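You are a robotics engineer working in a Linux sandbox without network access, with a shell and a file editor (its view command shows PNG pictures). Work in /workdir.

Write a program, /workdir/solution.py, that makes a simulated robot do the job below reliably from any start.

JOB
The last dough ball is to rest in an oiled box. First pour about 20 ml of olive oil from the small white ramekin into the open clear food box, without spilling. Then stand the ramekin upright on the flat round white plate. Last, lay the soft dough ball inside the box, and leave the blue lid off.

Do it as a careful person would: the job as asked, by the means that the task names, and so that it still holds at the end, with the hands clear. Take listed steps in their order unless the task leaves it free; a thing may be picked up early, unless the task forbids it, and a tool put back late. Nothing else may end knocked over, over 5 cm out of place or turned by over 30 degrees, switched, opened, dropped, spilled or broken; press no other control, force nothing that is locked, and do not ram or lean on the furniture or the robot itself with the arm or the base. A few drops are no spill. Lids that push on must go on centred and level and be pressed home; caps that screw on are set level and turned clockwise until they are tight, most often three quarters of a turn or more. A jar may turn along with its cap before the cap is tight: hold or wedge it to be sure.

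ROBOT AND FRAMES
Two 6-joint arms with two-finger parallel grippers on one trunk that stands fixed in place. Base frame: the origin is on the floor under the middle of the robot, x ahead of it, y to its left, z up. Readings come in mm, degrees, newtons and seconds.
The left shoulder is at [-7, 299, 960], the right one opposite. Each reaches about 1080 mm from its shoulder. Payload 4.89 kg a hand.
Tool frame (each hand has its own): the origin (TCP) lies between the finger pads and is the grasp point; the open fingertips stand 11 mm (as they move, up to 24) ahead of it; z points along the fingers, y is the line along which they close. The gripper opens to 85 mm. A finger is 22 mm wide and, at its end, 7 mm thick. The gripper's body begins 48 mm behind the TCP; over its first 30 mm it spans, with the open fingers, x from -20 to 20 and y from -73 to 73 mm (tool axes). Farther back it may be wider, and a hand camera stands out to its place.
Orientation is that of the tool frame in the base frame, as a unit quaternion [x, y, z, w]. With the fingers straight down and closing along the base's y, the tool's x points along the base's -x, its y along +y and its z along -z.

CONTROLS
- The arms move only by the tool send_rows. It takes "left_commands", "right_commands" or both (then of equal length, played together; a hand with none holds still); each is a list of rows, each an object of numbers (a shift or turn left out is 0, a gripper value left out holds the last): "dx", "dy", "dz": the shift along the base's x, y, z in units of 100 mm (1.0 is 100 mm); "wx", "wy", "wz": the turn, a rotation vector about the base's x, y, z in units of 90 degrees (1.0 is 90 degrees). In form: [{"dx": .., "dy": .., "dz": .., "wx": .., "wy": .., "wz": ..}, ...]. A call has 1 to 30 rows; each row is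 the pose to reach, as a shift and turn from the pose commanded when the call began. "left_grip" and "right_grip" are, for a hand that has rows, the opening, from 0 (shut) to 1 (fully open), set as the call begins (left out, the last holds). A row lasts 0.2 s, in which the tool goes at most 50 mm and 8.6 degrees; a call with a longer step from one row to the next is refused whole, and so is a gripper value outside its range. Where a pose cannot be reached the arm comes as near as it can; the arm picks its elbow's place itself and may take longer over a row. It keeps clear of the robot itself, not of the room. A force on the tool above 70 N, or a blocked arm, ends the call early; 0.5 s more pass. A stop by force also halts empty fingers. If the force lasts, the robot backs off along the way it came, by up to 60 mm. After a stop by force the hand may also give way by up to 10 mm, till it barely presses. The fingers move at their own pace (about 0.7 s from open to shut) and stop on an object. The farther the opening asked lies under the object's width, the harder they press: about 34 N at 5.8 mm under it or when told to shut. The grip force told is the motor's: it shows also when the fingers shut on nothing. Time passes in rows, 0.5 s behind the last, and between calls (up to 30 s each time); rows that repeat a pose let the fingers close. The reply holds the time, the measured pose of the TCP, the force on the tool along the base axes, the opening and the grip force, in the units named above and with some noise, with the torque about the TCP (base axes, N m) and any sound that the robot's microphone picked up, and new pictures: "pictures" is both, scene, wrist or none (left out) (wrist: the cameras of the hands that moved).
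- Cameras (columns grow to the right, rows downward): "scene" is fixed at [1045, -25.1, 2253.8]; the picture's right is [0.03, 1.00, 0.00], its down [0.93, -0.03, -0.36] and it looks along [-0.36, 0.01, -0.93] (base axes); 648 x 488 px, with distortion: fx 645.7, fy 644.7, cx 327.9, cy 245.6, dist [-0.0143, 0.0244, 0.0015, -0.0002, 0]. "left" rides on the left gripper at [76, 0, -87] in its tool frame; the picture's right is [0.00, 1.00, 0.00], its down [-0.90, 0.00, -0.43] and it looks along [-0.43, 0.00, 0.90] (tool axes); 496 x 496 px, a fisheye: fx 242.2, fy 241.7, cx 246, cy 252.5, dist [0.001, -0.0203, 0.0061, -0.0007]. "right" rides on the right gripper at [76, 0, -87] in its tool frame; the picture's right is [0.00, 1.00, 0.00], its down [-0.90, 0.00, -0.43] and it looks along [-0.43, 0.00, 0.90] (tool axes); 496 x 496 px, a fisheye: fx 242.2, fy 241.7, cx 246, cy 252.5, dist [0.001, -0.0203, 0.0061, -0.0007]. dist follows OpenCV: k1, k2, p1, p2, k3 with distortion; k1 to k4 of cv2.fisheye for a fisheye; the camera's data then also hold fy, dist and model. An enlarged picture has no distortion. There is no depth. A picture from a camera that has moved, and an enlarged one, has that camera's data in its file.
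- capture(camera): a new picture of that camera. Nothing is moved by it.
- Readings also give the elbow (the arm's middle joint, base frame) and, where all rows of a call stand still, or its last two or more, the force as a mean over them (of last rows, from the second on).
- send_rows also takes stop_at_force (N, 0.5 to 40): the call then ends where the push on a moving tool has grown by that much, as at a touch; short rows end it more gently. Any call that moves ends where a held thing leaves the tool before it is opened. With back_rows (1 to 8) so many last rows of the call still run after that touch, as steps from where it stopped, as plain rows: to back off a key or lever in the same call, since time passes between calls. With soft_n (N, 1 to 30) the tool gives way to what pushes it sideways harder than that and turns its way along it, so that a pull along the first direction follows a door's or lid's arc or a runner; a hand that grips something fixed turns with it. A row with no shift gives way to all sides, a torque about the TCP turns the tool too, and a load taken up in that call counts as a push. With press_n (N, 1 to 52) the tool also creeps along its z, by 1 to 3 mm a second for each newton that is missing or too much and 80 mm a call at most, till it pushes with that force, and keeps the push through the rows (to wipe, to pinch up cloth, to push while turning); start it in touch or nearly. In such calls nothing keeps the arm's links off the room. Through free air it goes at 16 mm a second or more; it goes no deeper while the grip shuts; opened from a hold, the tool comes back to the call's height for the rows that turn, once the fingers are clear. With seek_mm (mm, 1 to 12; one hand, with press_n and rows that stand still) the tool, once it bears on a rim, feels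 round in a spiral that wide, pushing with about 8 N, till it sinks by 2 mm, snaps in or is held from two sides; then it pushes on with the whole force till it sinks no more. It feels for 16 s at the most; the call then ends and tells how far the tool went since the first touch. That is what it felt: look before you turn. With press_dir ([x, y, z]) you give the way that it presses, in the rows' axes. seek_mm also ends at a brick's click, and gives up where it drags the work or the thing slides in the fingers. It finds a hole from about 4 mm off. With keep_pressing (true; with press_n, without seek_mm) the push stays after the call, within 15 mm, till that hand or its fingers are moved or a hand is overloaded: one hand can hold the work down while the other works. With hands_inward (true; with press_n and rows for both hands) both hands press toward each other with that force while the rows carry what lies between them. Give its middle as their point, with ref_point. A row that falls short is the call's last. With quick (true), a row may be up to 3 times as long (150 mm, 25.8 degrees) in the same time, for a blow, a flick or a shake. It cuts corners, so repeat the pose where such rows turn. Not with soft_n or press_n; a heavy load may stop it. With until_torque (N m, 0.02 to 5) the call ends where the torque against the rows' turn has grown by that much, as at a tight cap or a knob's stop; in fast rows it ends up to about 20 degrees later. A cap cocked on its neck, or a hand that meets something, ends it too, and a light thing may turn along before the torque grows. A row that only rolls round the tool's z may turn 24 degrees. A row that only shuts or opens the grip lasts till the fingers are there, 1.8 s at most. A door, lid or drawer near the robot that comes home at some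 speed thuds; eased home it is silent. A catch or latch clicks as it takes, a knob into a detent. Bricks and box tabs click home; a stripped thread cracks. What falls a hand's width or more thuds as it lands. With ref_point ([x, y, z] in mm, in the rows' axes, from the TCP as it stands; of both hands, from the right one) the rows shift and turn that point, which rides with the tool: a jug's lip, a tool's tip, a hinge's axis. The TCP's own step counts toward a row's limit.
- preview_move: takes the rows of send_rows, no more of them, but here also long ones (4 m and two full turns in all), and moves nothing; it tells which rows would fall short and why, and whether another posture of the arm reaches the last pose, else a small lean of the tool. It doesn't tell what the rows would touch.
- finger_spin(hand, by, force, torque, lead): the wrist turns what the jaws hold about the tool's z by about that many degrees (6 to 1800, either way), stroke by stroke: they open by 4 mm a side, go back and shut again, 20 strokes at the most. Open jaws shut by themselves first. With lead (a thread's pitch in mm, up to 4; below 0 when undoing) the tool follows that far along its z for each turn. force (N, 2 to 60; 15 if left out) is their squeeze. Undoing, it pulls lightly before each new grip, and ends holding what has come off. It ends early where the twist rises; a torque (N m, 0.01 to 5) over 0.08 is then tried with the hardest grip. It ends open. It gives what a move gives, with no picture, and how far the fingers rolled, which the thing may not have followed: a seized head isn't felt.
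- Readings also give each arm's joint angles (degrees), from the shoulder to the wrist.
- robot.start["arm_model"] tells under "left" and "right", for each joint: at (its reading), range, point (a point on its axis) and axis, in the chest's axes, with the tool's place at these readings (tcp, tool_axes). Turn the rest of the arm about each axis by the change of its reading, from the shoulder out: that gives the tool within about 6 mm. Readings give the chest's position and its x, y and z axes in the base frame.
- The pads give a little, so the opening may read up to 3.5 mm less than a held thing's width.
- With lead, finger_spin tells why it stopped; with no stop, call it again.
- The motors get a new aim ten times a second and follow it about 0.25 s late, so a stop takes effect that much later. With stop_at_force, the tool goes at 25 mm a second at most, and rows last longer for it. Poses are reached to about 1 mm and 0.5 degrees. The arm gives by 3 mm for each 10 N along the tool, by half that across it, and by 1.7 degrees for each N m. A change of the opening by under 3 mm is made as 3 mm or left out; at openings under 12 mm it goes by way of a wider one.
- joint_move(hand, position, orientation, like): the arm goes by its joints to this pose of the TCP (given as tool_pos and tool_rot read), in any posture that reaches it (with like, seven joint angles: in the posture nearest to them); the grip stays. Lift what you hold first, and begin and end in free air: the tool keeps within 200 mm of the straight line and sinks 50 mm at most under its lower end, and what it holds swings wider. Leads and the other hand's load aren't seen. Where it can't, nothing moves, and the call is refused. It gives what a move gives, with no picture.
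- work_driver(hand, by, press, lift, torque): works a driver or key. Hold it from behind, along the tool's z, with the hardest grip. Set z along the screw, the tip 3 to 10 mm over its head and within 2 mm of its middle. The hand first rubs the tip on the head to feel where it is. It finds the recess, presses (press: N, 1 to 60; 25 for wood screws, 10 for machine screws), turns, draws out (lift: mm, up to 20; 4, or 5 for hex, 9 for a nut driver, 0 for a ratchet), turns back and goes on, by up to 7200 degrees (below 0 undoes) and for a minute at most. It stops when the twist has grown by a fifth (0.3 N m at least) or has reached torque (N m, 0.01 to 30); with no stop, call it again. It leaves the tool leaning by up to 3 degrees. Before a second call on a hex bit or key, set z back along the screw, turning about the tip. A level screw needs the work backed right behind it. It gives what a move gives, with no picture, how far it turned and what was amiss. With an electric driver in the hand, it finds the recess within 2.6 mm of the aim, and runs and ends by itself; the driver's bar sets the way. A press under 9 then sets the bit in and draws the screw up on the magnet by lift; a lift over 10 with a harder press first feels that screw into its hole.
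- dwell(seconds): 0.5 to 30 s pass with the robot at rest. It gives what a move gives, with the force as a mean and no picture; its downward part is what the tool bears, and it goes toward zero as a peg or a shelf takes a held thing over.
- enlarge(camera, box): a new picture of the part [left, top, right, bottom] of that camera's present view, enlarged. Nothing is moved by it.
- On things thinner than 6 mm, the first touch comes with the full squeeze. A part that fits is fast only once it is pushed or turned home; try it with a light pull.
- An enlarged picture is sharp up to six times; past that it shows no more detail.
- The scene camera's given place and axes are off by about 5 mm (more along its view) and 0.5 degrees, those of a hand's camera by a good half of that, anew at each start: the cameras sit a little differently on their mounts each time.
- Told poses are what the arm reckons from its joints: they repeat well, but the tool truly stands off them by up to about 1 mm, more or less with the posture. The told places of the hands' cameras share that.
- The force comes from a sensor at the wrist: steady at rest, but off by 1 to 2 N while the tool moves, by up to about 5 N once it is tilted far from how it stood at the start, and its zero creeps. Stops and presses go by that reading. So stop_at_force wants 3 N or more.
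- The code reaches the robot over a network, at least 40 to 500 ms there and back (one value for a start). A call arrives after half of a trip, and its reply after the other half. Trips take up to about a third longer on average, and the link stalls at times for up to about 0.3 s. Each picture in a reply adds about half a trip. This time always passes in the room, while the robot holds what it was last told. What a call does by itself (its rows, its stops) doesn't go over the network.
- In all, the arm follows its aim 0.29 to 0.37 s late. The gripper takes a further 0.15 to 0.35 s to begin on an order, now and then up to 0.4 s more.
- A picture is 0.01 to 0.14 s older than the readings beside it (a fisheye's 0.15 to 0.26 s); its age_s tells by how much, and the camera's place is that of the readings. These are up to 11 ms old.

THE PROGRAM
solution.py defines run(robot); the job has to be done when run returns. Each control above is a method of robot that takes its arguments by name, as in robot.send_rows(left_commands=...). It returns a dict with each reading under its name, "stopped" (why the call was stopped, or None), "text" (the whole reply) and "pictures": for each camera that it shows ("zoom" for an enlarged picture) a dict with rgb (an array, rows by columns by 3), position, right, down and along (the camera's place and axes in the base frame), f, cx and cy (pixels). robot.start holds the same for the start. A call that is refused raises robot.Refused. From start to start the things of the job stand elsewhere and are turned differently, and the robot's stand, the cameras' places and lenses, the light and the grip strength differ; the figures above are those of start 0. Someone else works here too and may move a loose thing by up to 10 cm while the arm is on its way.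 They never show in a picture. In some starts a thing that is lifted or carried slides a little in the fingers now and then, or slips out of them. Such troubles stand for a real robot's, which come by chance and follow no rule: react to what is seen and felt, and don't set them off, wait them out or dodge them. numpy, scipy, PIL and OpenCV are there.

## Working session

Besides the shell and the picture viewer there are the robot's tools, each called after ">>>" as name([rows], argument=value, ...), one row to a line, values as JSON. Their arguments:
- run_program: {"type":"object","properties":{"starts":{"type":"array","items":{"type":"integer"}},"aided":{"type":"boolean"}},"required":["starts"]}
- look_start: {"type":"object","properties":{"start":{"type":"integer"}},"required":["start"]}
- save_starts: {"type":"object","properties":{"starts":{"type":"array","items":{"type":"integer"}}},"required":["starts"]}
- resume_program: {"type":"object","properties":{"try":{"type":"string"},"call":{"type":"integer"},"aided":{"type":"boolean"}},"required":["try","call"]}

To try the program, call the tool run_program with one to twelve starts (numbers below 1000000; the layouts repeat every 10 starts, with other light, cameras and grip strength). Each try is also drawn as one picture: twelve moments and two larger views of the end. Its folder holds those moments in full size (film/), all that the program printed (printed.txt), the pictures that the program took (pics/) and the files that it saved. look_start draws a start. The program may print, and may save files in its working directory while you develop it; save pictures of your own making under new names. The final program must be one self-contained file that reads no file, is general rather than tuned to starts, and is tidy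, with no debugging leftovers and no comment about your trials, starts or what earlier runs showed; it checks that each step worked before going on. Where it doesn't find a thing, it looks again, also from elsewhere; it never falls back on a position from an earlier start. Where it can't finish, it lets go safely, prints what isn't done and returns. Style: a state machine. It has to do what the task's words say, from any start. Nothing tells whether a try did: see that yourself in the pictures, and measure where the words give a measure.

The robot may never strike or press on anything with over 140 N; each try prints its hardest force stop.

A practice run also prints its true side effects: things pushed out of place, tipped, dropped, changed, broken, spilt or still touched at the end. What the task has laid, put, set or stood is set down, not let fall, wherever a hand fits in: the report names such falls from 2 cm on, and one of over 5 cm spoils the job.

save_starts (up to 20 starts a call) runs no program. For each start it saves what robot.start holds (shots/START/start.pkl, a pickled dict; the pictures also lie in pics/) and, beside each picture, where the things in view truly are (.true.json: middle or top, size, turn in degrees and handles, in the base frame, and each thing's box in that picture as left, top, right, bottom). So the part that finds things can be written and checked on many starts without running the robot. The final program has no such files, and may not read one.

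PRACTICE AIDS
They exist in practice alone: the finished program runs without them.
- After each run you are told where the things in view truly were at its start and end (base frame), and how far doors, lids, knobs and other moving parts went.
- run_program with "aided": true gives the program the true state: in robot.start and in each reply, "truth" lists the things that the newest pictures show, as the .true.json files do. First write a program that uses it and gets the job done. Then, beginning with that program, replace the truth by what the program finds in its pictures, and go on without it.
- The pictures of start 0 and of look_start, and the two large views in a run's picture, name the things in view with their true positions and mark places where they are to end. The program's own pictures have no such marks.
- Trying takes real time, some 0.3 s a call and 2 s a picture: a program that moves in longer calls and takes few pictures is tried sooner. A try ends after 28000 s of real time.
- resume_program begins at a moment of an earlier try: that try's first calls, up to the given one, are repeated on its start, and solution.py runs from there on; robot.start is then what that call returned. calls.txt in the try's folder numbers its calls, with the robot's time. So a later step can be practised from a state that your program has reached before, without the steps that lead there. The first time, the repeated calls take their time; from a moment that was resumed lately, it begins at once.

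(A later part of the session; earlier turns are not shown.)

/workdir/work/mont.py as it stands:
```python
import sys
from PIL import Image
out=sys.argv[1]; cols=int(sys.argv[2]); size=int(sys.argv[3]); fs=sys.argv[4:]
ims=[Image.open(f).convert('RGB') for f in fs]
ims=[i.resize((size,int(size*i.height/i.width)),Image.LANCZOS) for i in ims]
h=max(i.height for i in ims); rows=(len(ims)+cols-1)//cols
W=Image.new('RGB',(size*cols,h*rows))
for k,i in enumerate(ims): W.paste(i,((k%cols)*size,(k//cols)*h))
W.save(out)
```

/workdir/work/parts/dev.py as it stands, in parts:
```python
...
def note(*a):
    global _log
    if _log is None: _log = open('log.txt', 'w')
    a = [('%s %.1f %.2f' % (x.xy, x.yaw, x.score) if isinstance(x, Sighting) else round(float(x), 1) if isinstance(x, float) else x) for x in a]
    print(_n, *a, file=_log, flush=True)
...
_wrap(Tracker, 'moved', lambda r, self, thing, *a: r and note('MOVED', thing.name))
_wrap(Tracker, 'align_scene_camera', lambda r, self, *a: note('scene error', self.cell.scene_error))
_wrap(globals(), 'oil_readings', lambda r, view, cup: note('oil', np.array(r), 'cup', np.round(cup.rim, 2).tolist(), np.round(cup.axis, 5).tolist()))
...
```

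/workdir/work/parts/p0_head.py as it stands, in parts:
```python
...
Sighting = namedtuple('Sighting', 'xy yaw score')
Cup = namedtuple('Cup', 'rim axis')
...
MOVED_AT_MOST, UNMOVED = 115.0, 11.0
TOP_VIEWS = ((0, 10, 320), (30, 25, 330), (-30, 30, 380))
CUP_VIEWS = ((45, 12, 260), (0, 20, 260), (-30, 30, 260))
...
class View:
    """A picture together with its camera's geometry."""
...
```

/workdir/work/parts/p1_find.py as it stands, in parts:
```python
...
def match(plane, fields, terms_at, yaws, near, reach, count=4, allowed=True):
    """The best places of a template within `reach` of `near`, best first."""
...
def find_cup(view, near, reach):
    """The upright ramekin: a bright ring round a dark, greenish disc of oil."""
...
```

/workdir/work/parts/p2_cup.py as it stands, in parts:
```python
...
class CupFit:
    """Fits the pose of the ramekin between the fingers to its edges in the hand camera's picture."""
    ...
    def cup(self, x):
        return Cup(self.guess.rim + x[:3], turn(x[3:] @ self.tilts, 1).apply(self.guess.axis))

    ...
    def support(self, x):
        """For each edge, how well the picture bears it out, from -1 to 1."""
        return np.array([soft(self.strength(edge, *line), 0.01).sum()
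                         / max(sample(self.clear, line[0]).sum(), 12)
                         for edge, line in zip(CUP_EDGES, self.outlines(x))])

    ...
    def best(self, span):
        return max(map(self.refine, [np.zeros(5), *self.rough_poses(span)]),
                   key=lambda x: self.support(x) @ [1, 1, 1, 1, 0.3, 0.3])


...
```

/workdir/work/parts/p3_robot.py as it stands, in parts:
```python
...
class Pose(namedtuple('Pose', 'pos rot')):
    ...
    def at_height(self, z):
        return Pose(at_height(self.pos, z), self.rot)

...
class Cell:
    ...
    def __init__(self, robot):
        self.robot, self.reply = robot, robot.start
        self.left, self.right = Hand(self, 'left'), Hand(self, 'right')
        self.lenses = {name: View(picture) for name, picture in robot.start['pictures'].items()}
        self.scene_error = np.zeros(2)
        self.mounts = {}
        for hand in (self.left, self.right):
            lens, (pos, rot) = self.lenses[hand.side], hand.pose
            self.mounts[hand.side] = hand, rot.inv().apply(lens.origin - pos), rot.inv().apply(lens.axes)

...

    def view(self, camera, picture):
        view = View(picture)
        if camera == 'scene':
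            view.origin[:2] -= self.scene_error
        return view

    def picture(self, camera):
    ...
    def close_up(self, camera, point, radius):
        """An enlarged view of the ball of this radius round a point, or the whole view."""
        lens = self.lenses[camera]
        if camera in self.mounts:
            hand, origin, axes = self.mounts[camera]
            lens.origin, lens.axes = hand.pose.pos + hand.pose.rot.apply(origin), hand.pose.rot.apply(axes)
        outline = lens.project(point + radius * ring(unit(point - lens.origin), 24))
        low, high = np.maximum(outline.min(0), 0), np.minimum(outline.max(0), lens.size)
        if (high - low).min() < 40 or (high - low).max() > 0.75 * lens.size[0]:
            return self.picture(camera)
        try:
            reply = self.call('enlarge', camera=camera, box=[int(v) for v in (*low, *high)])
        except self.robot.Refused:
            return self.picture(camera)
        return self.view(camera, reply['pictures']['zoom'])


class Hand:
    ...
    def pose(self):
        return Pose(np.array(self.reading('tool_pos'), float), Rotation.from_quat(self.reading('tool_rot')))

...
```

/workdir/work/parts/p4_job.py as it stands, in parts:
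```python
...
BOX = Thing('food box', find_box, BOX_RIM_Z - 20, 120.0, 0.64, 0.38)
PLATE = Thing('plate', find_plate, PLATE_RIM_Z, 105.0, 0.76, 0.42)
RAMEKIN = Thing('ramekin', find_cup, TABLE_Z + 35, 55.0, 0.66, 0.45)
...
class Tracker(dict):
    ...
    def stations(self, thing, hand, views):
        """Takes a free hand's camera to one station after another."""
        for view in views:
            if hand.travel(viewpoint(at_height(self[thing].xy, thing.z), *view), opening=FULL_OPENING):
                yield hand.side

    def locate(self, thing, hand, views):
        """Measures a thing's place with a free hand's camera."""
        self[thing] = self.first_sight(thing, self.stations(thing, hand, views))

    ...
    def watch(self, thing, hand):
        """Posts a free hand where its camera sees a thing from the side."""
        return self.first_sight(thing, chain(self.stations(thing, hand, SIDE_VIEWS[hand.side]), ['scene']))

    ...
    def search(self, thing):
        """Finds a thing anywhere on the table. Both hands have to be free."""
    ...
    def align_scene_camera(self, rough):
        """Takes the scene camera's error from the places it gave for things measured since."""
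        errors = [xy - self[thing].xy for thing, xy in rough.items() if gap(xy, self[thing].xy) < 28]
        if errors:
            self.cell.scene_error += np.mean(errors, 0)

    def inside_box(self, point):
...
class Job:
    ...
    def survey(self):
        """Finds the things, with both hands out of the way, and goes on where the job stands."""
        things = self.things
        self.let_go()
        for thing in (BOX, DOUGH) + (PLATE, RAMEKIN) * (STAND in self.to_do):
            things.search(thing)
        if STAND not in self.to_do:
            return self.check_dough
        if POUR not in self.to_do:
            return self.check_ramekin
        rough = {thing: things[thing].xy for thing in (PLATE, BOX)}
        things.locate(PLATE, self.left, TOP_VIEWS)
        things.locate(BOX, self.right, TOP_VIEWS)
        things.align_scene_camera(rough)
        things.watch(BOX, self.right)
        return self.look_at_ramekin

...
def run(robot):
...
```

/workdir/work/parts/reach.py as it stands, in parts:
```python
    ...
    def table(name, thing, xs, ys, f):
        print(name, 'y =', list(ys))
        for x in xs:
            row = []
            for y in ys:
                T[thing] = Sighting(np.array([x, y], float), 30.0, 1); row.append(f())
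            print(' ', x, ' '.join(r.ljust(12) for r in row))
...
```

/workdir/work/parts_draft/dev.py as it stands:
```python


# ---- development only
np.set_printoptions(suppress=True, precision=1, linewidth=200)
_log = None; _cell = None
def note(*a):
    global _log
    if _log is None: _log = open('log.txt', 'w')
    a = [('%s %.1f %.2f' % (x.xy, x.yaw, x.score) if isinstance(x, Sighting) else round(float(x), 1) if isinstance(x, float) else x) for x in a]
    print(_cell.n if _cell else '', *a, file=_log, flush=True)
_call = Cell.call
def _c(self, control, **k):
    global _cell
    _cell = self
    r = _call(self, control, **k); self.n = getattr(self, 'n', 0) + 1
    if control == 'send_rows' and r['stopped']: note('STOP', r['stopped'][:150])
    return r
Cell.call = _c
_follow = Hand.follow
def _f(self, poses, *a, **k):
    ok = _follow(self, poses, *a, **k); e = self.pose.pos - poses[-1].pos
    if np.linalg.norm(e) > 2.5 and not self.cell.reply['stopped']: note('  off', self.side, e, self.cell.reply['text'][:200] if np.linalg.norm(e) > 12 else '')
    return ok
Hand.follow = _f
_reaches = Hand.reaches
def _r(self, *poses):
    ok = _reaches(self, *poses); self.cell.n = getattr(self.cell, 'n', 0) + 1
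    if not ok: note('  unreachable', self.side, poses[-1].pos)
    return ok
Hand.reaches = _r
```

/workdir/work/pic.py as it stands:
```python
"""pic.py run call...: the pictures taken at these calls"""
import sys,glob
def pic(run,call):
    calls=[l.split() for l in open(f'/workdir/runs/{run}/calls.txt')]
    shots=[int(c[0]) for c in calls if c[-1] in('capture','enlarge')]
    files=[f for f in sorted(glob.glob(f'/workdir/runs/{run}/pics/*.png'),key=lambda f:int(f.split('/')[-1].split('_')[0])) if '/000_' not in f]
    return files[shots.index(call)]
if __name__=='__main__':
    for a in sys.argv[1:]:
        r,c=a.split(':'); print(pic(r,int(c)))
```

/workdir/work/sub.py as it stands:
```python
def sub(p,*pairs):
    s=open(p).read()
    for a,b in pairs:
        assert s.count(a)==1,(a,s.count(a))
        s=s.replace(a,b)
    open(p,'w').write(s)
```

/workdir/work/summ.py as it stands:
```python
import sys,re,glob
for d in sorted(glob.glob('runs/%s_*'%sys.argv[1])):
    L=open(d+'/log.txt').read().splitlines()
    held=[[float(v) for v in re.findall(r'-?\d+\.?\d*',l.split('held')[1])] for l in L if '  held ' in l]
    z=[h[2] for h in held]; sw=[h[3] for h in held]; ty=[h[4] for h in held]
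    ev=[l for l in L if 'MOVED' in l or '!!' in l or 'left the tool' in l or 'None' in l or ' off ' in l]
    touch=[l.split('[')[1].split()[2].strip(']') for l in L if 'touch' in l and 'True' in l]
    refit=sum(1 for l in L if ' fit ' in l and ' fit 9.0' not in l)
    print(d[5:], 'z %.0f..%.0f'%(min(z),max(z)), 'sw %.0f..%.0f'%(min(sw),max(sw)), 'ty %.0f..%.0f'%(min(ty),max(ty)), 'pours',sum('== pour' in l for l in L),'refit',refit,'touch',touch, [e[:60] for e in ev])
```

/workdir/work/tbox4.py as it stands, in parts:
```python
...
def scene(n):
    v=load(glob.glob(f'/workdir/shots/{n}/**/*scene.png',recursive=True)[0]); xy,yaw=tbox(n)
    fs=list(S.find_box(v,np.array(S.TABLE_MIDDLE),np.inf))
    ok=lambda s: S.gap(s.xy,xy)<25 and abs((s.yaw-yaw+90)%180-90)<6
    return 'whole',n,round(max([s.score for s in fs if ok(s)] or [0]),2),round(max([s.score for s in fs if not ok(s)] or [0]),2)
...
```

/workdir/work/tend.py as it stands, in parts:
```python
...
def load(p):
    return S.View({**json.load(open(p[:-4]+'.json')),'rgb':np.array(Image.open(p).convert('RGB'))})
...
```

View /workdir/work/m0.png

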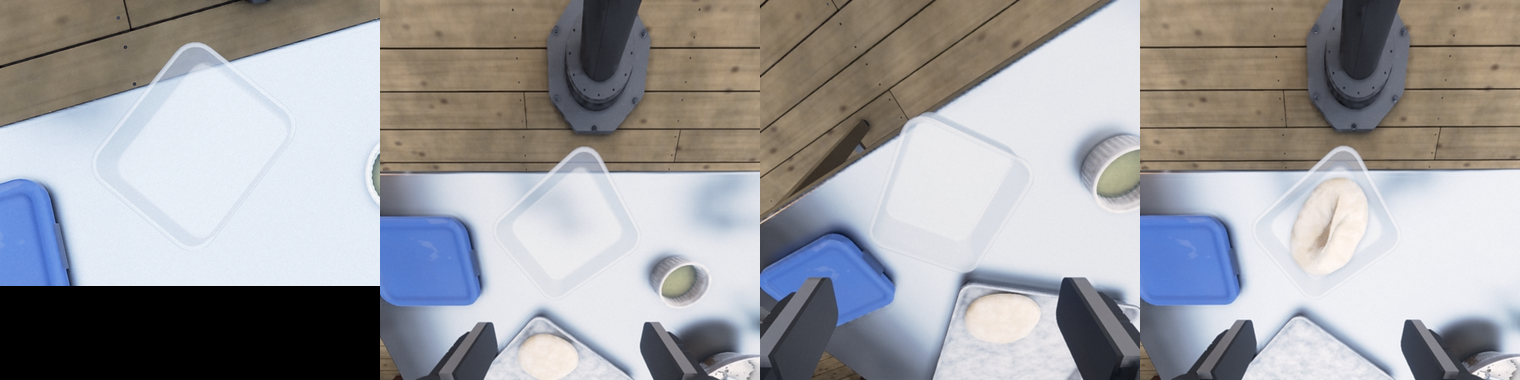

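```bash
cd /workdir/work; cat tend.py | head -20; cat > toff.py <<'E'
from tbox4 import *
OFFS=np.arange(-20,21,4.0)
def tplace(n,name):
    d=json.load(open(glob.glob(f'/workdir/shots/{n%10}/**/*scene.true.json',recursive=True)[0]))
    return np.array([t for t in d['things'] if t['name']==name][0]['centre'][:2])
def first(run,what):
    for line in open(f'/workdir/runs/{run}/log.txt'):
        g=re.match(r'(\d+) spot '+what,line)
        if g and (not 'left' in what or seen[0]): return int(g[1])
seen=[1]
def scan(f,finder,xy):
    v=load(f); o=v.origin.copy(); out=[]
    for d in OFFS:
        v.origin=o+d*v.axes[2]
        s=next(finder(v,xy,30.0),None); out.append(s.score if s else 0)
    return np.array(out)
def peak(s):
    w=np.maximum(s-(s.max()-0.12),0); return (w*OFFS).sum()/w.sum()
def one(run):
    n=int(run.split('start')[1]); L=open(f'/workdir/runs/{run}/log.txt').read().splitlines()
    call=lambda what:[int(l.split()[0]) for l in L if 'spot '+what in l]
    z=float(re.search(r'rim z ([\d.]+)',[l for l in L if ' fit ' in l][0])[1])
    p=scan(pic(run,call('plate left')[-3 if 0 else 0]),S.find_plate,tplace(n,'side plate'))
    c=scan(pic(run,call('ramekin left')[0]),S.find_cup,tplace(n,'oil ramekin'))
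    b=scan(pic(run,call('food box right')[0]),S.find_box,tplace(n,'food box'))
    return '%s rim err %5.1f | plate %5.1f (%.2f/%.2f) cup %5.1f (%.2f/%.2f) | box R %5.1f (%.2f/%.2f)'%(run,z-946,peak(p),p[5],p.max(),peak(c),c[5],c.max(),peak(b),b[5],b.max())
if __name__=='__main__':
    runs=[d.split('/')[-1] for pat in sys.argv[1:] for d in sorted(glob.glob('/workdir/runs/'+pat))]
    with Pool(2) as p: print('\n'.join(p.map(one,runs)))
E
time python3 toff.py '026_*' '027_*'
```

```text
import sys, json, glob, re; sys.path.insert(0,'/workdir')
import numpy as np; from PIL import Image
import solution as S
def load(p):
    return S.View({**json.load(open(p[:-4]+'.json')),'rgb':np.array(Image.open(p).convert('RGB'))})
def truth(n):
    d=json.load(open(glob.glob(f'/workdir/shots/{n%10}/**/*scene.true.json',recursive=True)[0]))
    return {t['name']:np.array(t['centre']) for t in d['things']}
if __name__=='__main__':
  for shape in [(76,58,58),(76,54,54),(80,56,56),(72,56,56),(76,58,45),(80,60,60)]:
    S.DOUGH_ONCE_PINCHED=shape; out=[]
    for d in sorted(glob.glob('/workdir/runs/015_start3*')):
        n=int(d[-2:]); t=truth(n); v=load(sorted(glob.glob(d+'/pics/*.png'))[-1])
        box=t['food box'][:2]
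        f=list(S.find_dough(v,box,115.0))
        out.append('%.2f(%d)'%(f[0].score,S.gap(f[0].xy,box)))
    print(shape,*out)
026_start60 rim err  -2.6 | plate  -9.3 (0.98/0.99) cup  -5.8 (1.01/1.03) | box R   0.6 (0.97/0.97)
026_start61 rim err  -0.9 | plate  -8.2 (0.99/0.99) cup  -4.6 (1.04/1.05) | box R   2.8 (0.97/0.97)
026_start62 rim err   2.8 | plate  -4.4 (0.99/0.99) cup  -3.9 (0.96/0.98) | box R   3.3 (0.95/0.98)
026_start63 rim err  -0.4 | plate  -7.8 (0.99/0.99) cup  -4.7 (1.05/1.05) | box R   0.4 (0.97/0.97)
026_start64 rim err   0.7 | plate  -5.5 (0.99/0.99) cup  -3.8 (1.02/1.03) | box R  -4.1 (0.91/0.97)
026_start65 rim err  -0.3 | plate  -8.1 (0.98/0.99) cup  -5.6 (1.01/1.02) | box R   0.2 (0.97/0.97)
026_start66 rim err   9.1 | plate   3.0 (0.99/0.99) cup   5.7 (1.04/1.04) | box R   4.3 (0.94/0.98)
026_start67 rim err  10.7 | plate   5.4 (0.99/0.99) cup   9.8 (0.96/1.04) | box R  -0.5 (0.97/0.97)
026_start68 rim err   6.1 | plate  -0.2 (0.99/0.99) cup   3.1 (1.04/1.04) | box R  -1.9 (0.97/0.97)
026_start69 rim err  -1.7 | plate  -9.2 (0.99/0.99) cup  -6.3 (1.03/1.04) | box R   0.3 (0.98/0.98)
026_start70 rim err  -0.3 | plate  -9.1 (0.98/0.99) cup  -4.3 (1.04/1.04) | box R   3.0 (0.97/0.97)
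026_start71 rim err   0.0 | plate  -9.3 (0.99/1.00) cup  -7.3 (1.03/1.05) | box R  -0.5 (0.98/0.98)
027_start73 rim err  11.1 | plate   3.4 (0.99/0.99) cup   5.7 (1.04/1.04) | box R  11.7 (0.79/0.81)
027_start74 rim err   4.3 | plate  -5.0 (0.99/0.99) cup  -2.2 (1.03/1.03) | box R   9.8 (0.59/0.96)
027_start75 rim err   8.1 | plate  -0.1 (0.99/0.99) cup   4.0 (1.06/1.06) | box R   2.7 (0.94/0.96)
027_start76 rim err   4.3 | plate  -1.6 (0.99/0.99) cup   1.7 (1.04/1.04) | box R  -1.9 (0.97/0.97)
027_start77 rim err   0.8 | plate  -6.8 (0.99/0.99) cup  -2.5 (1.05/1.05) | box R   1.1 (0.98/0.98)
027_start78 rim err  -1.0 | plate  -7.4 (0.99/0.99) cup  -3.9 (1.03/1.03) | box R  -4.3 (0.91/0.97)
027_start79 rim err   1.6 | plate  -5.7 (0.99/0.99) cup  -1.9 (1.04/1.05) | box R  -6.0 (0.85/0.97)
027_start80 rim err  -0.1 | plate  -5.8 (0.99/0.99) cup  -2.2 (1.04/1.04) | box R   0.8 (0.96/0.96)
027_start81 rim err   0.5 | plate  -6.0 (0.99/0.99) cup  -2.8 (1.02/1.03) | box R  -7.0 (0.82/0.96)
027_start83 rim err   7.3 | plate   0.5 (0.99/0.99) cup   3.2 (1.04/1.04) | box R  -2.6 (0.96/0.97)
027_start84 rim err   1.9 | plate  -5.0 (0.99/0.99) cup  -2.3 (1.03/1.03) | box R  -1.0 (0.97/0.97)
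027_start85 rim err   8.8 | plate   3.3 (0.98/0.99) cup   5.3 (1.02/1.03) | box R   3.9 (0.93/0.97)
real	0m39.976s
user	1m16.337s
sys	0m1.747s
```

```bash
cd /workdir/work; cat > tscale.py <<'E'
from toff import *
def one(run):
    n=int(run.split('start')[1]); L=open(f'/workdir/runs/{run}/log.txt').read().splitlines()
    call=lambda what:[int(l.split()[0]) for l in L if what in l]
    xy=tplace(n,'oil ramekin'); out=[]
    tcp=np.array([float(x) for x in re.search(r'\[(.*)\]',[l for l in L if 'touch left' in l][0])[1].split()])
    for c in call('spot ramekin left')[:3]+call(' fit ')[:1]:
        v=load(pic(run,c)); g=S.Cup(S.at_height(xy,948),S.UP)
        fit=S.CupFit(v,g,tcp); x=fit.best(12.0); cup=fit.cup(x)
        out.append((np.linalg.norm(cup.rim-v.origin),cup.rim[2]-946,fit.support(x)[:4].min(),*(cup.rim[:2]-xy)))
    return run,np.array(out)
if __name__=='__main__':
    runs=[d.split('/')[-1] for pat in sys.argv[1:] for d in sorted(glob.glob('/workdir/runs/'+pat))]
    with Pool(2) as p: r=p.map(one,runs)
    for run,a in r: print(run,' | '.join('%4.0f %5.1f %.1f (%4.1f %4.1f)'%tuple(x) for x in a))
    A=np.array([a for _,a in r]); print(np.median(A,0).round(1)); print(np.median(A[:,:,1]-A[:,-1:,1],0))
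E
time python3 tscale.py '026_*' '027_start7[3-9]'; python3 - <<'E'
import sys; sys.argv=['']
from toff import *
run='027_start73'; L=open(f'/workdir/runs/{run}/log.txt').read().splitlines()
for l in [l for l in L if 'spot food box right' in l][:3]:
    print(l, scan(pic(run,int(l.split()[0])),S.find_box,tplace(73,'food box')).round(2).tolist())
E
```

```text
026_start60  285 -36.1 0.8 (-0.1  2.8) |  184   1.0 0.6 (-1.2 -0.8) |  147   0.3 0.9 (-1.6 -1.8) |  125  -2.7 0.9 (-3.5  1.9)
026_start61  252  -4.3 0.5 (-1.3  0.6) |  181   4.2 0.7 ( 0.2 -2.7) |  147   1.5 0.7 (-0.6 -2.4) |  123  -1.0 1.0 (-1.3  0.9)
026_start62  250  -2.8 0.3 ( 2.2 -1.8) |  179   6.3 0.7 ( 3.4 -5.9) |  154  -6.5 0.7 ( 4.6 -3.2) |  119   2.8 1.0 ( 6.0 -5.1)
026_start63  252  -4.1 0.5 (-1.0 -0.6) |  200 -14.7 0.6 (-1.2  1.5) |  146   1.2 0.9 ( 0.7 -4.5) |  122  -0.6 1.0 ( 1.2 -1.9)
026_start64  252  -4.5 0.5 (-2.5  3.6) |  181   4.6 0.8 (-0.4 -0.8) |  144   3.6 0.8 (-0.8 -1.0) |  123   0.8 0.9 (-2.4  4.3)
026_start65  252  -4.7 0.4 (-4.0 -0.3) |  183   2.7 0.6 (-1.9 -4.1) |  149  -0.6 0.8 (-3.0 -3.2) |  122  -0.4 0.9 (-6.3 -2.5)
026_start66  241   5.0 0.5 (-1.0 -0.8) |  173  13.0 0.7 ( 0.3 -4.2) |  135  11.6 0.8 (-0.1 -4.3) |  116   9.1 1.0 ( 0.9  3.1)
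026_start67  245   5.9 0.5 (-2.4  0.0) |  172  13.8 0.6 (-0.9 -2.8) |  130  13.7 0.8 (-0.5 -3.9) |  115  10.7 1.0 ( 0.6 10.2)
026_start68  244   3.4 0.5 ( 1.2 -2.5) |  178   8.0 0.6 ( 2.7 -4.2) |  139   8.8 0.8 ( 2.4 -5.2) |  117   6.1 1.0 ( 4.2 -2.5)
026_start69  254  -7.4 0.6 ( 1.6 -0.5) |  185   0.5 0.6 ( 3.2 -3.6) |  147   0.9 0.9 ( 3.1 -4.6) |  122  -1.6 1.0 ( 5.4 -4.4)
026_start70  257  -6.5 0.7 ( 1.7 -0.2) |  184   2.2 0.7 ( 2.3 -2.4) |  147   1.9 0.8 ( 1.6 -3.5) |  123  -0.3 1.0 ( 4.5 -0.9)
026_start71  252  -6.0 0.3 (-0.5  5.0) |  199 -14.0 0.6 (-1.9  6.1) |  148   0.5 0.8 (-0.9  0.3) |  119   2.9 0.5 ( 0.1  1.1)
027_start73  243   4.8 0.9 (-2.8 -0.2) |  173  13.0 0.8 (-0.8 -3.9) |  134  12.1 0.8 (-0.3 -4.9) |  112  11.1 0.9 (-1.5  1.2)
027_start74  252  -3.2 0.9 ( 0.5  2.3) |  200 -14.9 0.6 (-0.3  4.3) |  142   5.5 0.8 ( 2.8 -3.8) |  119   4.0 0.9 ( 4.0  0.4)
027_start75  245   3.3 0.9 (-5.0 -3.4) |  197 -11.0 0.6 (-5.4  0.6) |  140   8.1 0.9 (-3.0 -6.1) |  113   8.1 0.9 (-6.0 -5.8)
027_start76  251  -0.4 0.8 (-2.5 -0.1) |  178   7.4 0.7 (-1.4 -3.1) |  142   6.0 0.8 (-1.8 -3.5) |  118   4.3 0.9 (-3.1 -0.4)
027_start77  252  -3.2 0.8 (-1.8 -1.1) |  181   4.6 0.7 (-0.5 -4.0) |  144   3.8 0.9 (-0.0 -5.1) |  120   0.8 1.0 (-1.7 -3.2)
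027_start78  257  -7.9 0.6 (-1.6  4.5) |  182   2.7 0.7 (-1.2  1.4) |  145   2.4 0.8 (-1.5  0.9) |  125  -0.9 1.0 (-2.9  7.7)
027_start79  256  -4.7 0.7 (-2.9  4.9) |  181   4.4 0.7 (-0.3  1.5) |  145   3.8 0.8 (-0.5  0.6) |  123   1.2 0.9 (-1.7  5.6)
[[251.8  -4.1   0.6  -1.3  -0.2]
 [181.4   4.2   0.7  -0.5  -2.7]
 [144.6   3.6   0.8  -0.5  -3.5]
 [120.4   1.2   1.   -1.3   0.4]]
[-5.3  3.1  2.4  0. ]
18 spot food box right [ 685.3 -148.7] 82.4 0.79 [0.5, 0.46, 0.55, 0.56, 0.53, 0.79, 0.73, 0.61, 0.72, 0.81, 0.79]
21 spot food box right [ 685.7 -150.3] 82.2 0.70 [0.57, 0.53, 0.49, 0.51, 0.66, 0.7, 0.69, 0.63, 0.55, 0.58, 0.66]
41 spot food box right [ 686.5 -144.1] 82.4 0.52 [0.48, 0.46, 0.42, 0.43, 0.54, 0.57, 0.58, 0.55, 0.49, 0.49, 0.56]
real	0m46.194s
user	1m27.068s
sys	0m0.454s
```

```bash
cd /workdir/work; python3 - <<'E'
import sys; sys.argv=['']
import toff; from toff import *
toff.OFFS=np.arange(-20,41,4.0)
run='027_start73'; L=open(f'/workdir/runs/{run}/log.txt').read().splitlines()
ls=[l for l in L if 'spot food box' in l]
for l in ls:
    print(l, scan(pic(run,int(l.split()[0])),S.find_box,tplace(73,'food box')).round(2).tolist())
E
cd ..; python3 work/mont.py work/m0.png 2 640 $(python3 work/pic.py 027_start73:18) $(python3 work/pic.py 026_start63:18)
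```

```text
6 spot food box scene [ 695.5 -149.6] 82.4 0.82 [0.66, 0.65, 0.63, 0.62, 0.71, 0.82, 0.89, 0.91, 0.91, 0.9, 0.88, 0.85, 0.83, 0.8, 0.78, 0.79]
18 spot food box right [ 685.3 -148.7] 82.4 0.79 [0.5, 0.46, 0.55, 0.56, 0.53, 0.79, 0.73, 0.61, 0.72, 0.81, 0.79, 0.8, 0.74, 0.61, 0.56, 0.5]
21 spot food box right [ 685.7 -150.3] 82.2 0.70 [0.57, 0.53, 0.49, 0.51, 0.66, 0.7, 0.69, 0.63, 0.55, 0.58, 0.66, 0.71, 0.72, 0.7, 0.63, 0.49]
41 spot food box right [ 686.5 -144.1] 82.4 0.52 [0.48, 0.46, 0.42, 0.43, 0.54, 0.57, 0.58, 0.55, 0.49, 0.49, 0.56, 0.57, 0.54, 0.51, 0.49, 0.49]
45 spot food box right [ 685.9 -150.7] 82.4 0.48 [0.39, 0.36, 0.39, 0.37, 0.43, 0.47, 0.49, 0.49, 0.48, 0.44, 0.5, 0.48, 0.47, 0.47, 0.47, 0.45]
54 spot food box right [ 685.  -151.3] 83.3 0.52 [0.43, 0.46, 0.45, 0.46, 0.52, 0.52, 0.51, 0.51, 0.52, 0.52, 0.54, 0.53, 0.5, 0.48, 0.46, 0.42]
88 spot food box right [ 685.  -148.9] 82.4 0.79 [0.48, 0.5, 0.55, 0.57, 0.56, 0.79, 0.73, 0.56, 0.66, 0.79, 0.78, 0.75, 0.7, 0.6, 0.52, 0.49]
94 spot food box left [ 685.3 -146.3] 82.2 0.70 [0.5, 0.49, 0.48, 0.48, 0.63, 0.7, 0.72, 0.74, 0.72, 0.62, 0.45, 0.52, 0.57, 0.58, 0.57, 0.55]
113 spot food box left [ 686.  -146.3] 81.3 0.76 [0.45, 0.46, 0.44, 0.54, 0.69, 0.77, 0.79, 0.79, 0.77, 0.71, 0.59, 0.4, 0.41, 0.41, 0.41, 0.41]
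117 spot food box left [ 685.8 -146.1] 81.7 0.44 [0.39, 0.36, 0.36, 0.37, 0.4, 0.44, 0.43, 0.41, 0.34, 0.35, 0.36, 0.33, 0.38, 0.4, 0.4, 0.41]
131 spot food box right [ 686.5 -148.2] 82.1 0.74 [0.49, 0.46, 0.44, 0.45, 0.63, 0.74, 0.64, 0.43, 0.69, 0.78, 0.74, 0.65, 0.56, 0.5, 0.45, 0.41]
```

View /workdir/work/m0.png

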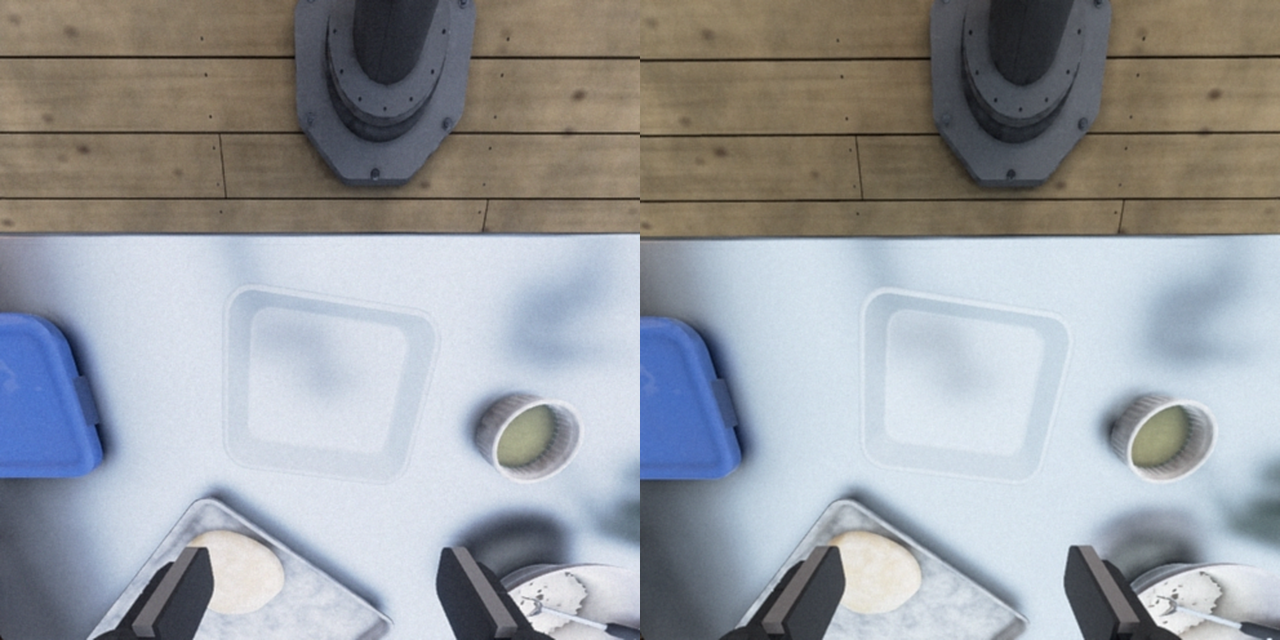

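```bash
cd /workdir; python3 - <<'E'
import sys; sys.path.insert(0,'work')
from sub import sub
sub('work/parts/p3_robot.py',
("""        self.scene_error = np.zeros(2)
""","""        self.offsets = {name: np.zeros(3) for name in self.lenses}  # from its told place, in its own axes
"""),
("""    def view(self, camera, picture):
        view = View(picture)
        if camera == 'scene':
            view.origin[:2] -= self.scene_error
        return view
""","""    def lens(self, camera):
        \"\"\"The geometry of a camera's whole view, as it stands now.\"\"\"
        lens = self.lenses[camera]
        if camera in self.mounts:
            hand, origin, axes = self.mounts[camera]
            lens.origin, lens.axes = hand.pose.pos + hand.pose.rot.apply(origin), hand.pose.rot.apply(axes)
        return lens

    def view(self, camera, picture):
        view = View(picture)
        view.origin += self.offsets[camera] @ self.lens(camera).axes
        return view
"""),
("""        lens = self.lenses[camera]
        if camera in self.mounts:
            hand, origin, axes = self.mounts[camera]
            lens.origin, lens.axes = hand.pose.pos + hand.pose.rot.apply(origin), hand.pose.rot.apply(axes)
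        outline =""","""        lens = self.lens(camera)
        outline ="""))
sub('work/parts/p4_job.py',
("""            self.cell.scene_error += np.mean(errors, 0)
""","""            self.cell.offsets['scene'] -= self.cell.lens('scene').axes @ at_height(np.mean(errors, 0), 0)

    def align_hand_camera(self, hand):
        \"\"\"Takes a hand camera's error along its view from how large the ramekin looks on the table.\"\"\"
        if self.cell.offsets[hand.side].any():
            return
        for camera in self.stations(RAMEKIN, hand, CUP_VIEWS):
            near = self[RAMEKIN].xy
            view = self.cell.close_up(camera, at_height(near, RAMEKIN.z), RAMEKIN.radius + 0.8 * MOVED_AT_MOST)
            told, shifts, scores = view.origin, np.arange(-24, 25, 4.0), []
            for shift in shifts:
                view.origin = told + shift * self.cell.lens(camera).axes[2]
                scores.append(next(find_cup(view, near, MOVED_AT_MOST), Sighting(near, 0.0, 0.0)).score)
            if max(scores) > 0.85:
                weights = np.maximum(np.array(scores) - max(scores) + 0.12, 0)
                self.cell.offsets[camera][2] = np.average(shifts, weights=weights) + 1
                return
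"""),
("""        things.locate(PLATE, self.left, TOP_VIEWS)
        things.locate(BOX, self.right, TOP_VIEWS)
        things.align_scene_camera(rough)
        things.watch(BOX, self.right)
""","""        things.align_hand_camera(self.right)
        things.locate(BOX, self.right, TOP_VIEWS)
        things.watch(BOX, self.right)
        things.align_hand_camera(self.left)
        things.locate(PLATE, self.left, TOP_VIEWS)
        things.align_scene_camera(rough)
"""))
sub('work/parts/dev.py',("note('scene error', self.cell.scene_error))","note('offsets', self.cell.offsets))"))
E
sh work/build.sh dev.py; cd work; python3 - <<'E'
import sys,time; sys.argv=['']
from toff import *
run='027_start73'; v=load(pic(run,24)); t=time.process_time(); print(next(S.find_cup(v,tplace(73,'oil ramekin'),115.0)), time.process_time()-t)
E
```

```text
Sighting(xy=array([735.1,  69.9]), yaw=0.5670722632236413, score=1.0406553225556208) 0.176639165
```

>>> run_program(starts=[66,67,73,74,78,79,81,85])

```text
start 66: the program ran to its end; ended at 212 s after 143 calls; force stops 0; side effects: none; picture: runs/028_start66/film.png
truly, at the start (base frame, mm): oil ramekin middle [642.0, -6.0, 923.0], turned 94.0 degrees; food box middle [639.0, -205.0, 934.0], turned 79.0 degrees; side plate middle [607.0, 240.0, 910.0], turned 89.0 degrees; dough ball middle [885.0, -229.0, 917.0]; lid middle [650.0, -450.0, 918.0], turned -90.0 degrees
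truly, at the end (base frame, mm): oil ramekin middle [607.0, 238.0, 929.0], turned 89.0 degrees; food box middle [642.0, -204.0, 934.0], turned 79.0 degrees; side plate middle [607.0, 240.0, 910.0], turned 89.0 degrees; dough ball middle [642.0, -204.0, 922.0]; lid middle [650.0, -450.0, 918.0], turned -90.0 degrees
truly, parts that move: kitchen scale tare button slides from 0 (shut) to 2 (open) mm: -0 at the start, -0 to -0 on the way, -0 at the end
Oil poured: 19.2 of 34.5 ml.
All done.

start 67: the program ran to its end; ended at 318 s after 185 calls; force stops 0; side effects: none; picture: runs/028_start67/film.png
truly, at the start (base frame, mm): oil ramekin middle [615.0, -43.0, 923.0], turned 78.0 degrees; food box middle [547.0, -254.0, 934.0], turned 10.0 degrees; side plate middle [527.0, 199.0, 910.0], turned 96.0 degrees; dough ball middle [835.0, -279.0, 917.0]; lid middle [600.0, -500.0, 918.0], turned -90.0 degrees; basil sprig middle [762.0, 313.0, 997.0], turned -111.0 degrees
truly, at the end (base frame, mm): oil ramekin middle [529.0, 197.0, 929.0], turned 65.0 degrees; food box middle [547.0, -254.0, 934.0], turned 10.0 degrees; side plate middle [527.0, 199.0, 910.0], turned 96.0 degrees; dough ball middle [551.0, -254.0, 922.0]; lid middle [600.0, -500.0, 918.0], turned -90.0 degrees; basil sprig middle [720.0, 376.0, 989.0], turned -85.0 degrees; basil sprig middle [753.0, 404.0, 999.0], turned -103.0 degrees; basil sprig middle [762.0, 313.0, 997.0], turned -111.0 degrees
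Setback: the ramekin has slid too far in the fingers.
Oil poured: 19.2 of 33.8 ml.
All done.

start 73: the program ran to its end; ended at 217 s after 145 calls; force stops 0; side effects: none; picture: runs/028_start73/film.png
truly, at the start (base frame, mm): oil ramekin middle [736.0, 69.0, 923.0], turned 163.0 degrees; food box middle [686.0, -149.0, 934.0], turned 82.0 degrees; side plate middle [632.0, 326.0, 910.0], turned 87.0 degrees; dough ball middle [935.0, -279.0, 917.0]
truly, at the end (base frame, mm): oil ramekin middle [633.0, 326.0, 929.0], turned 160.0 degrees; food box middle [686.0, -149.0, 934.0], turned 82.0 degrees; side plate middle [632.0, 326.0, 910.0], turned 87.0 degrees; dough ball middle [689.0, -149.0, 921.0]
truly, parts that move: kitchen scale tare button slides from 0 (shut) to 2 (open) mm: -0 at the start, -0 to -0 on the way, -0 at the end
Oil poured: 21.1 of 32.2 ml.
All done.

start 74: the program ran to its end; ended at 243 s after 152 calls; force stops 0; side effects: none; picture: runs/028_start74/film.png
truly, at the start (base frame, mm): oil ramekin middle [682.0, 78.0, 923.0], turned 179.0 degrees; food box middle [591.0, -130.0, 934.0], turned -54.0 degrees; side plate middle [580.0, 417.0, 910.0], turned 174.0 degrees; dough ball middle [885.0, -179.0, 917.0]; lid middle [650.0, -400.0, 918.0], turned -90.0 degrees; basil sprig middle [812.0, 413.0, 997.0], turned -111.0 degrees; basil sprig middle [770.0, 476.0, 989.0], turned -85.0 degrees; basil sprig middle [803.0, 504.0, 999.0], turned -103.0 degrees
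truly, at the end (base frame, mm): oil ramekin middle [582.0, 419.0, 929.0], turned 172.0 degrees; food box middle [592.0, -131.0, 934.0], turned -54.0 degrees; side plate middle [580.0, 417.0, 910.0], turned 174.0 degrees; dough ball middle [594.0, -133.0, 921.0]; lid middle [650.0, -400.0, 918.0], turned -90.0 degrees
truly, parts that move: kitchen scale tare button slides from 0 (shut) to 2 (open) mm: -0 at the start, -0 to -0 on the way, -0 at the end
Oil poured: 20.9 of 33.0 ml.
All done.

start 78: the program ran to its end; ended at 218 s after 142 calls; force stops 0; side effects: none; picture: runs/028_start78/film.png
truly, at the start (base frame, mm): oil ramekin middle [547.0, 222.0, 923.0], turned -145.0 degrees; food box middle [527.0, -105.0, 934.0], turned -96.0 degrees; side plate middle [524.0, 447.0, 910.0], turned 93.0 degrees; dough ball middle [835.0, -179.0, 917.0]; basil sprig middle [762.0, 413.0, 997.0], turned -111.0 degrees; basil sprig middle [720.0, 476.0, 989.0], turned -85.0 degrees; lid middle [600.0, -400.0, 918.0], turned -90.0 degrees; basil sprig middle [753.0, 504.0, 999.0], turned -103.0 degrees; basil sprig middle [827.0, 443.0, 986.0], turned -92.0 degrees
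truly, at the end (base frame, mm): oil ramekin middle [527.0, 447.0, 929.0], turned -152.0 degrees; food box middle [527.0, -105.0, 934.0], turned -96.0 degrees; side plate middle [524.0, 447.0, 910.0], turned 93.0 degrees; dough ball middle [529.0, -102.0, 923.0]; lid middle [600.0, -400.0, 918.0], turned -90.0 degrees; basil sprig middle [720.0, 476.0, 989.0], turned -85.0 degrees; basil sprig middle [762.0, 413.0, 997.0], turned -111.0 degrees; basil sprig middle [753.0, 504.0, 999.0], turned -103.0 degrees
truly, parts that move: kitchen scale tare button slides from 0 (shut) to 2 (open) mm: -0 at the start, -0 to -0 on the way, -0 at the end
Oil poured: 19.9 of 35.2 ml.
All done.

start 79: the program ran to its end; ended at 210 s after 142 calls; force stops 0; side effects: none; picture: runs/028_start79/film.png
truly, at the start (base frame, mm): oil ramekin middle [676.0, -26.0, 923.0], turned 159.0 degrees; food box middle [609.0, -253.0, 934.0], turned 49.0 degrees; side plate middle [650.0, 180.0, 910.0], turned -90.0 degrees; dough ball middle [885.0, -279.0, 917.0]; lid middle [650.0, -500.0, 918.0], turned -90.0 degrees
truly, at the end (base frame, mm): oil ramekin middle [653.0, 181.0, 929.0], turned 157.0 degrees; food box middle [609.0, -253.0, 934.0], turned 49.0 degrees; side plate middle [650.0, 180.0, 910.0], turned -90.0 degrees; dough ball middle [613.0, -248.0, 926.0]; lid middle [650.0, -500.0, 918.0], turned -90.0 degrees
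truly, parts that move: kitchen scale tare button slides from 0 (shut) to 2 (open) mm: -0 at the start, -0 to -0 on the way, -0 at the end
Oil poured: 19.9 of 34.2 ml.
All done.

start 81: the program ran to its end; ended at 258 s after 142 calls; force stops 0; side effects: none; picture: runs/028_start81/film.png
truly, at the start (base frame, mm): oil ramekin middle [590.0, 100.0, 923.0], turned -90.0 degrees; food box middle [535.0, -72.0, 934.0], turned 77.0 degrees; side plate middle [563.0, 269.0, 910.0], turned -83.0 degrees; dough ball middle [835.0, -179.0, 917.0]; basil sprig middle [762.0, 413.0, 997.0], turned -111.0 degrees
truly, at the end (base frame, mm): oil ramekin middle [563.0, 271.0, 929.0], turned -85.0 degrees; food box middle [535.0, -72.0, 934.0], turned 77.0 degrees; side plate middle [563.0, 269.0, 910.0], turned -83.0 degrees; dough ball middle [536.0, -65.0, 921.0]; lid middle [600.0, -400.0, 918.0], turned -90.0 degrees; basil sprig middle [720.0, 476.0, 989.0], turned -85.0 degrees; basil sprig middle [762.0, 413.0, 997.0], turned -111.0 degrees; basil sprig middle [753.0, 504.0, 999.0], turned -103.0 degrees
truly, parts that move: kitchen scale tare button slides from 0 (shut) to 2 (open) mm: -0 at the start, -0 to -0 on the way, -0 at the end
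Oil poured: 19.7 of 33.5 ml.
All done.

start 85: the program ran to its end; ended at 227 s after 149 calls; force stops 0; side effects: none; picture: runs/028_start85/film.png
truly, at the start (base frame, mm): oil ramekin middle [715.0, 61.0, 923.0], turned -57.0 degrees; food box middle [641.0, -173.0, 934.0], turned 168.0 degrees; side plate middle [641.0, 320.0, 910.0], turned 6.0 degrees; dough ball middle [935.0, -179.0, 917.0]
truly, at the end (base frame, mm): oil ramekin middle [648.0, 291.0, 929.0], turned -58.0 degrees; food box middle [641.0, -173.0, 934.0], turned 168.0 degrees; side plate middle [641.0, 320.0, 910.0], turned 6.0 degrees; dough ball middle [644.0, -170.0, 922.0]
truly, parts that move: kitchen scale tare button slides from 0 (shut) to 2 (open) mm: -0 at the start, -0 to -0 on the way, -0 at the end
Setback: the left hand did not get where it was sent.
Oil poured: 19.9 of 34.7 ml.
All done.
```

```bash
cd /workdir; python3 work/summ.py 028; grep -h offsets runs/028_*/log.txt | cut -c1-200; for s in 66 67 73 74 78 79 81 85; do echo "-- $s $(grep -E 'ramekin left' runs/028_start$s/log.txt | head -3 | cut -d' ' -f5- | tr '\n' '|') $(grep -E 'food box right' runs/028_start$s/log.txt | head -2 | cut -d' ' -f6- | tr '\n' '|')"; done; sed -n '/== stand_ramekin/,/== look_at_dough/p' runs/028_start85/log.txt | cut -c1-220; grep -B8 -A12 '!!' runs/028_start67/log.txt | cut -c1-160
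```

```text
028_start66 z -3..-2 sw -0..0 ty 4..5 pours 1 refit 0 touch ['949.3', '961.6'] []
028_start67 z -2..11 sw -3..-0 ty 4..5 pours 1 refit 0 touch ['956.1', '950.7', '960.6'] ['43 !! the ramekin has slid too far in the fingers']
028_start73 z -4..-2 sw -1..-0 ty 3..4 pours 1 refit 0 touch ['950.6', '958.5'] []
028_start74 z -1..4 sw 0..1 ty 2..4 pours 1 refit 0 touch ['959.4', '960.'] ['6 spot food box scene None', '7 spot food box scene None', '8 spot food box scene None']
028_start78 z -1..1 sw -1..-0 ty 4..4 pours 1 refit 0 touch ['953.1', '961.6'] []
028_start79 z -2..-1 sw -1..0 ty 3..4 pours 1 refit 0 touch ['950.3', '966.2'] []
028_start81 z -3..-2 sw -1..0 ty 4..5 pours 1 refit 0 touch ['950.', '960.8'] []
028_start85 z -4..6 sw -0..1 ty 4..4 pours 1 refit 0 touch ['960.2'] ['75 STOP stopped in row 20 (left hand): the held thing left t', '75 !! the left hand did not get where it was sent']
27 offsets {'scene': array([ -5.1, -10.1,   1.8]), 'right': array([0. , 0. , 2.1]), 'left': array([0., 0., 7.])}
27 offsets {'scene': array([-0.6, 10.3, -5. ]), 'right': array([0. , 0. , 0.8]), 'left': array([ 0. ,  0. , 10.6])}
70 offsets {'scene': array([-0.7, 10.4, -5.1]), 'right': array([0. , 0. , 0.8]), 'left': array([ 0. ,  0. , 10.6])}
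28 offsets {'scene': array([ 0.4, -9.2,  1.4]), 'right': array([0. , 0. , 0.8]), 'left': array([0. , 0. , 6.7])}
35 offsets {'scene': array([-2.5, -3.3,  0.6]), 'right': array([0. , 0. , 8.8]), 'left': array([ 0. ,  0. , -1.2])}
27 offsets {'scene': array([-6.5,  9.8, -3. ]), 'right': array([ 0. ,  0. , -4.5]), 'left': array([ 0. ,  0. , -2.6])}
27 offsets {'scene': array([14.1, -1.6,  0.3]), 'right': array([ 0. ,  0. , -5.2]), 'left': array([ 0. ,  0. , -1.3])}
27 offsets {'scene': array([ -5.8, -12.2,   1.2]), 'right': array([ 0.,  0., -7.]), 'left': array([ 0. ,  0. , -1.9])}
28 offsets {'scene': array([ 9.9, -2. ,  0.7]), 'right': array([0. , 0. , 2.1]), 'left': array([0. , 0. , 5.9])}
-- 66 [644.2  -4.3] 0.1 1.04|[643.8  -4.3] 0.5 0.83|[643.6  -4.2] 0.7 0.70| [ 634.6 -204.5] 79.5 0.97|[ 637.9 -210.3] 79.5 0.85|
-- 67 [617.2 -39.3] 0.6 1.03|[616.7 -39.4] 0.2 0.84|[615.8 -39.7] 0.7 0.70| [ 546.4 -255.7] 10.5 0.97|[ 549.3 -254.8] 10.2 0.81|
-- 73 [736.4  70.9] 0.5 1.04|[736.8  71.3] 1.5 0.79|[736.5  71.3] -0.5 0.64| [ 685.3 -148.5] 82.5 0.79|[ 686.  -144.1] 82.4 0.55|
-- 74 [683.2  80.1] 0.8 1.03|[683.4  79.5] 0.3 0.82|[683.1  79.5] -0.1 0.70| [ 587.7 -131.4] 126.0 0.96|[ 591.2 -136.9] 126.0 0.75|
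-- 78 [545.1 225.4] 0.6 1.03|[545. 226.] 0.4 0.82|[544.6 225.6] -0.7 0.73| [ 526.  -104.9] 84.1 0.97|[ 526.9 -107.2] 84.2 0.84|
-- 79 [674.2 -20.8] 0.3 1.04|[674.6 -20.8] 0.9 0.82|[675.1 -21.7] 0.5 0.68| [ 605.1 -254.4] 48.9 0.98|[ 607.7 -256.1] 48.1 0.66|
-- 81 [588.2  99.4] 1.0 1.03|[588.2  99. ] 1.2 0.81|[588.   99.3] 0.9 0.66| [529.5 -69.6] 76.4 0.96|[531.6 -77.6] 76.6 0.84|
-- 85 [714.3  63. ] 0.9 1.02|[714.1  62.9] 0.4 0.81|[714.2  62.8] 0.4 0.68| [ 639.  -173.7] 167.4 0.97|[ 641.1 -176.4] 167.7 0.83|
71 == stand_ramekin
72 spot plate scene [640.5 319.5] 1.3 1.00
75 STOP stopped in row 20 (left hand): the held thing left the tool; the commanded pose is now the measured one
75 !! the left hand did not get where it was sent
75 == survey
75 == let_go
84 spot food box scene [ 639.9 -172.7] 167.7 0.85
86 spot dough ball scene [ 933.1 -179.3] -0.9 0.92
88 spot plate scene [639.9 320.1] 0.4 0.99
90 spot ramekin scene [646.6 291.8] 1.1 1.05
90 == check_ramekin
93 spot plate left [641.3 322.2] 0.8 0.94
96 spot ramekin left [647.5 293.5] 0.5 1.01
96 == look_at_dough
30 == take_ramekin
34 spot ramekin left [616.7 -39.4] 0.2 0.84
37 spot ramekin left [615.8 -39.7] 0.7 0.70
38 touch left False [645.9 -68.8 943.4]
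40 fit 9.0 [10. 10. 10. 10.  9. 10.] x [ 1.5  2.5  1.5 -0.   0.4] rim z 947.1 tilt 1.2
40   held [-2.8 42.3 -1.5] [-0.2  3.8] 6.0 23.2
43 fit 9.0 [ 9. 10. 10.  9.  9.  9.] x [ -0.2  -0.2 -12.4  -0.2   0.9] rim z 948.7 tilt 2.0
43   held [-2.6 41.7 10.9] [-0.7  4.6] 5.6 23.1
43 !! the ramekin has slid too far in the fingers
43 == survey
43 == let_go
44 STOP stopped in row 4 (left hand): the force on the tool changed by as much as was asked; the commanded pose now li
44 touch left True [646.2 -69.5 956.1]
55 spot food box scene [ 551.9 -254.1] 11.3 0.86
57 spot dough ball scene [ 839.2 -275.6] -0.4 0.95
59 spot plate scene [525.3 197.9] 0.7 0.98
61 spot ramekin scene [618.5 -39.3] -0.2 0.90
64 spot food box right [ 547.  -255.5] 10.3 0.97
67 spot food box right [ 549.1 -255.3] 10.3 0.81
70 spot plate left [530.5 199.1] 0.9 0.99
70 offsets {'scene': array([-0.7, 10.4, -5.1]), 'right': array([0. , 0. , 0.8]), 'left': array([ 0. ,  0. , 10.6])}
```

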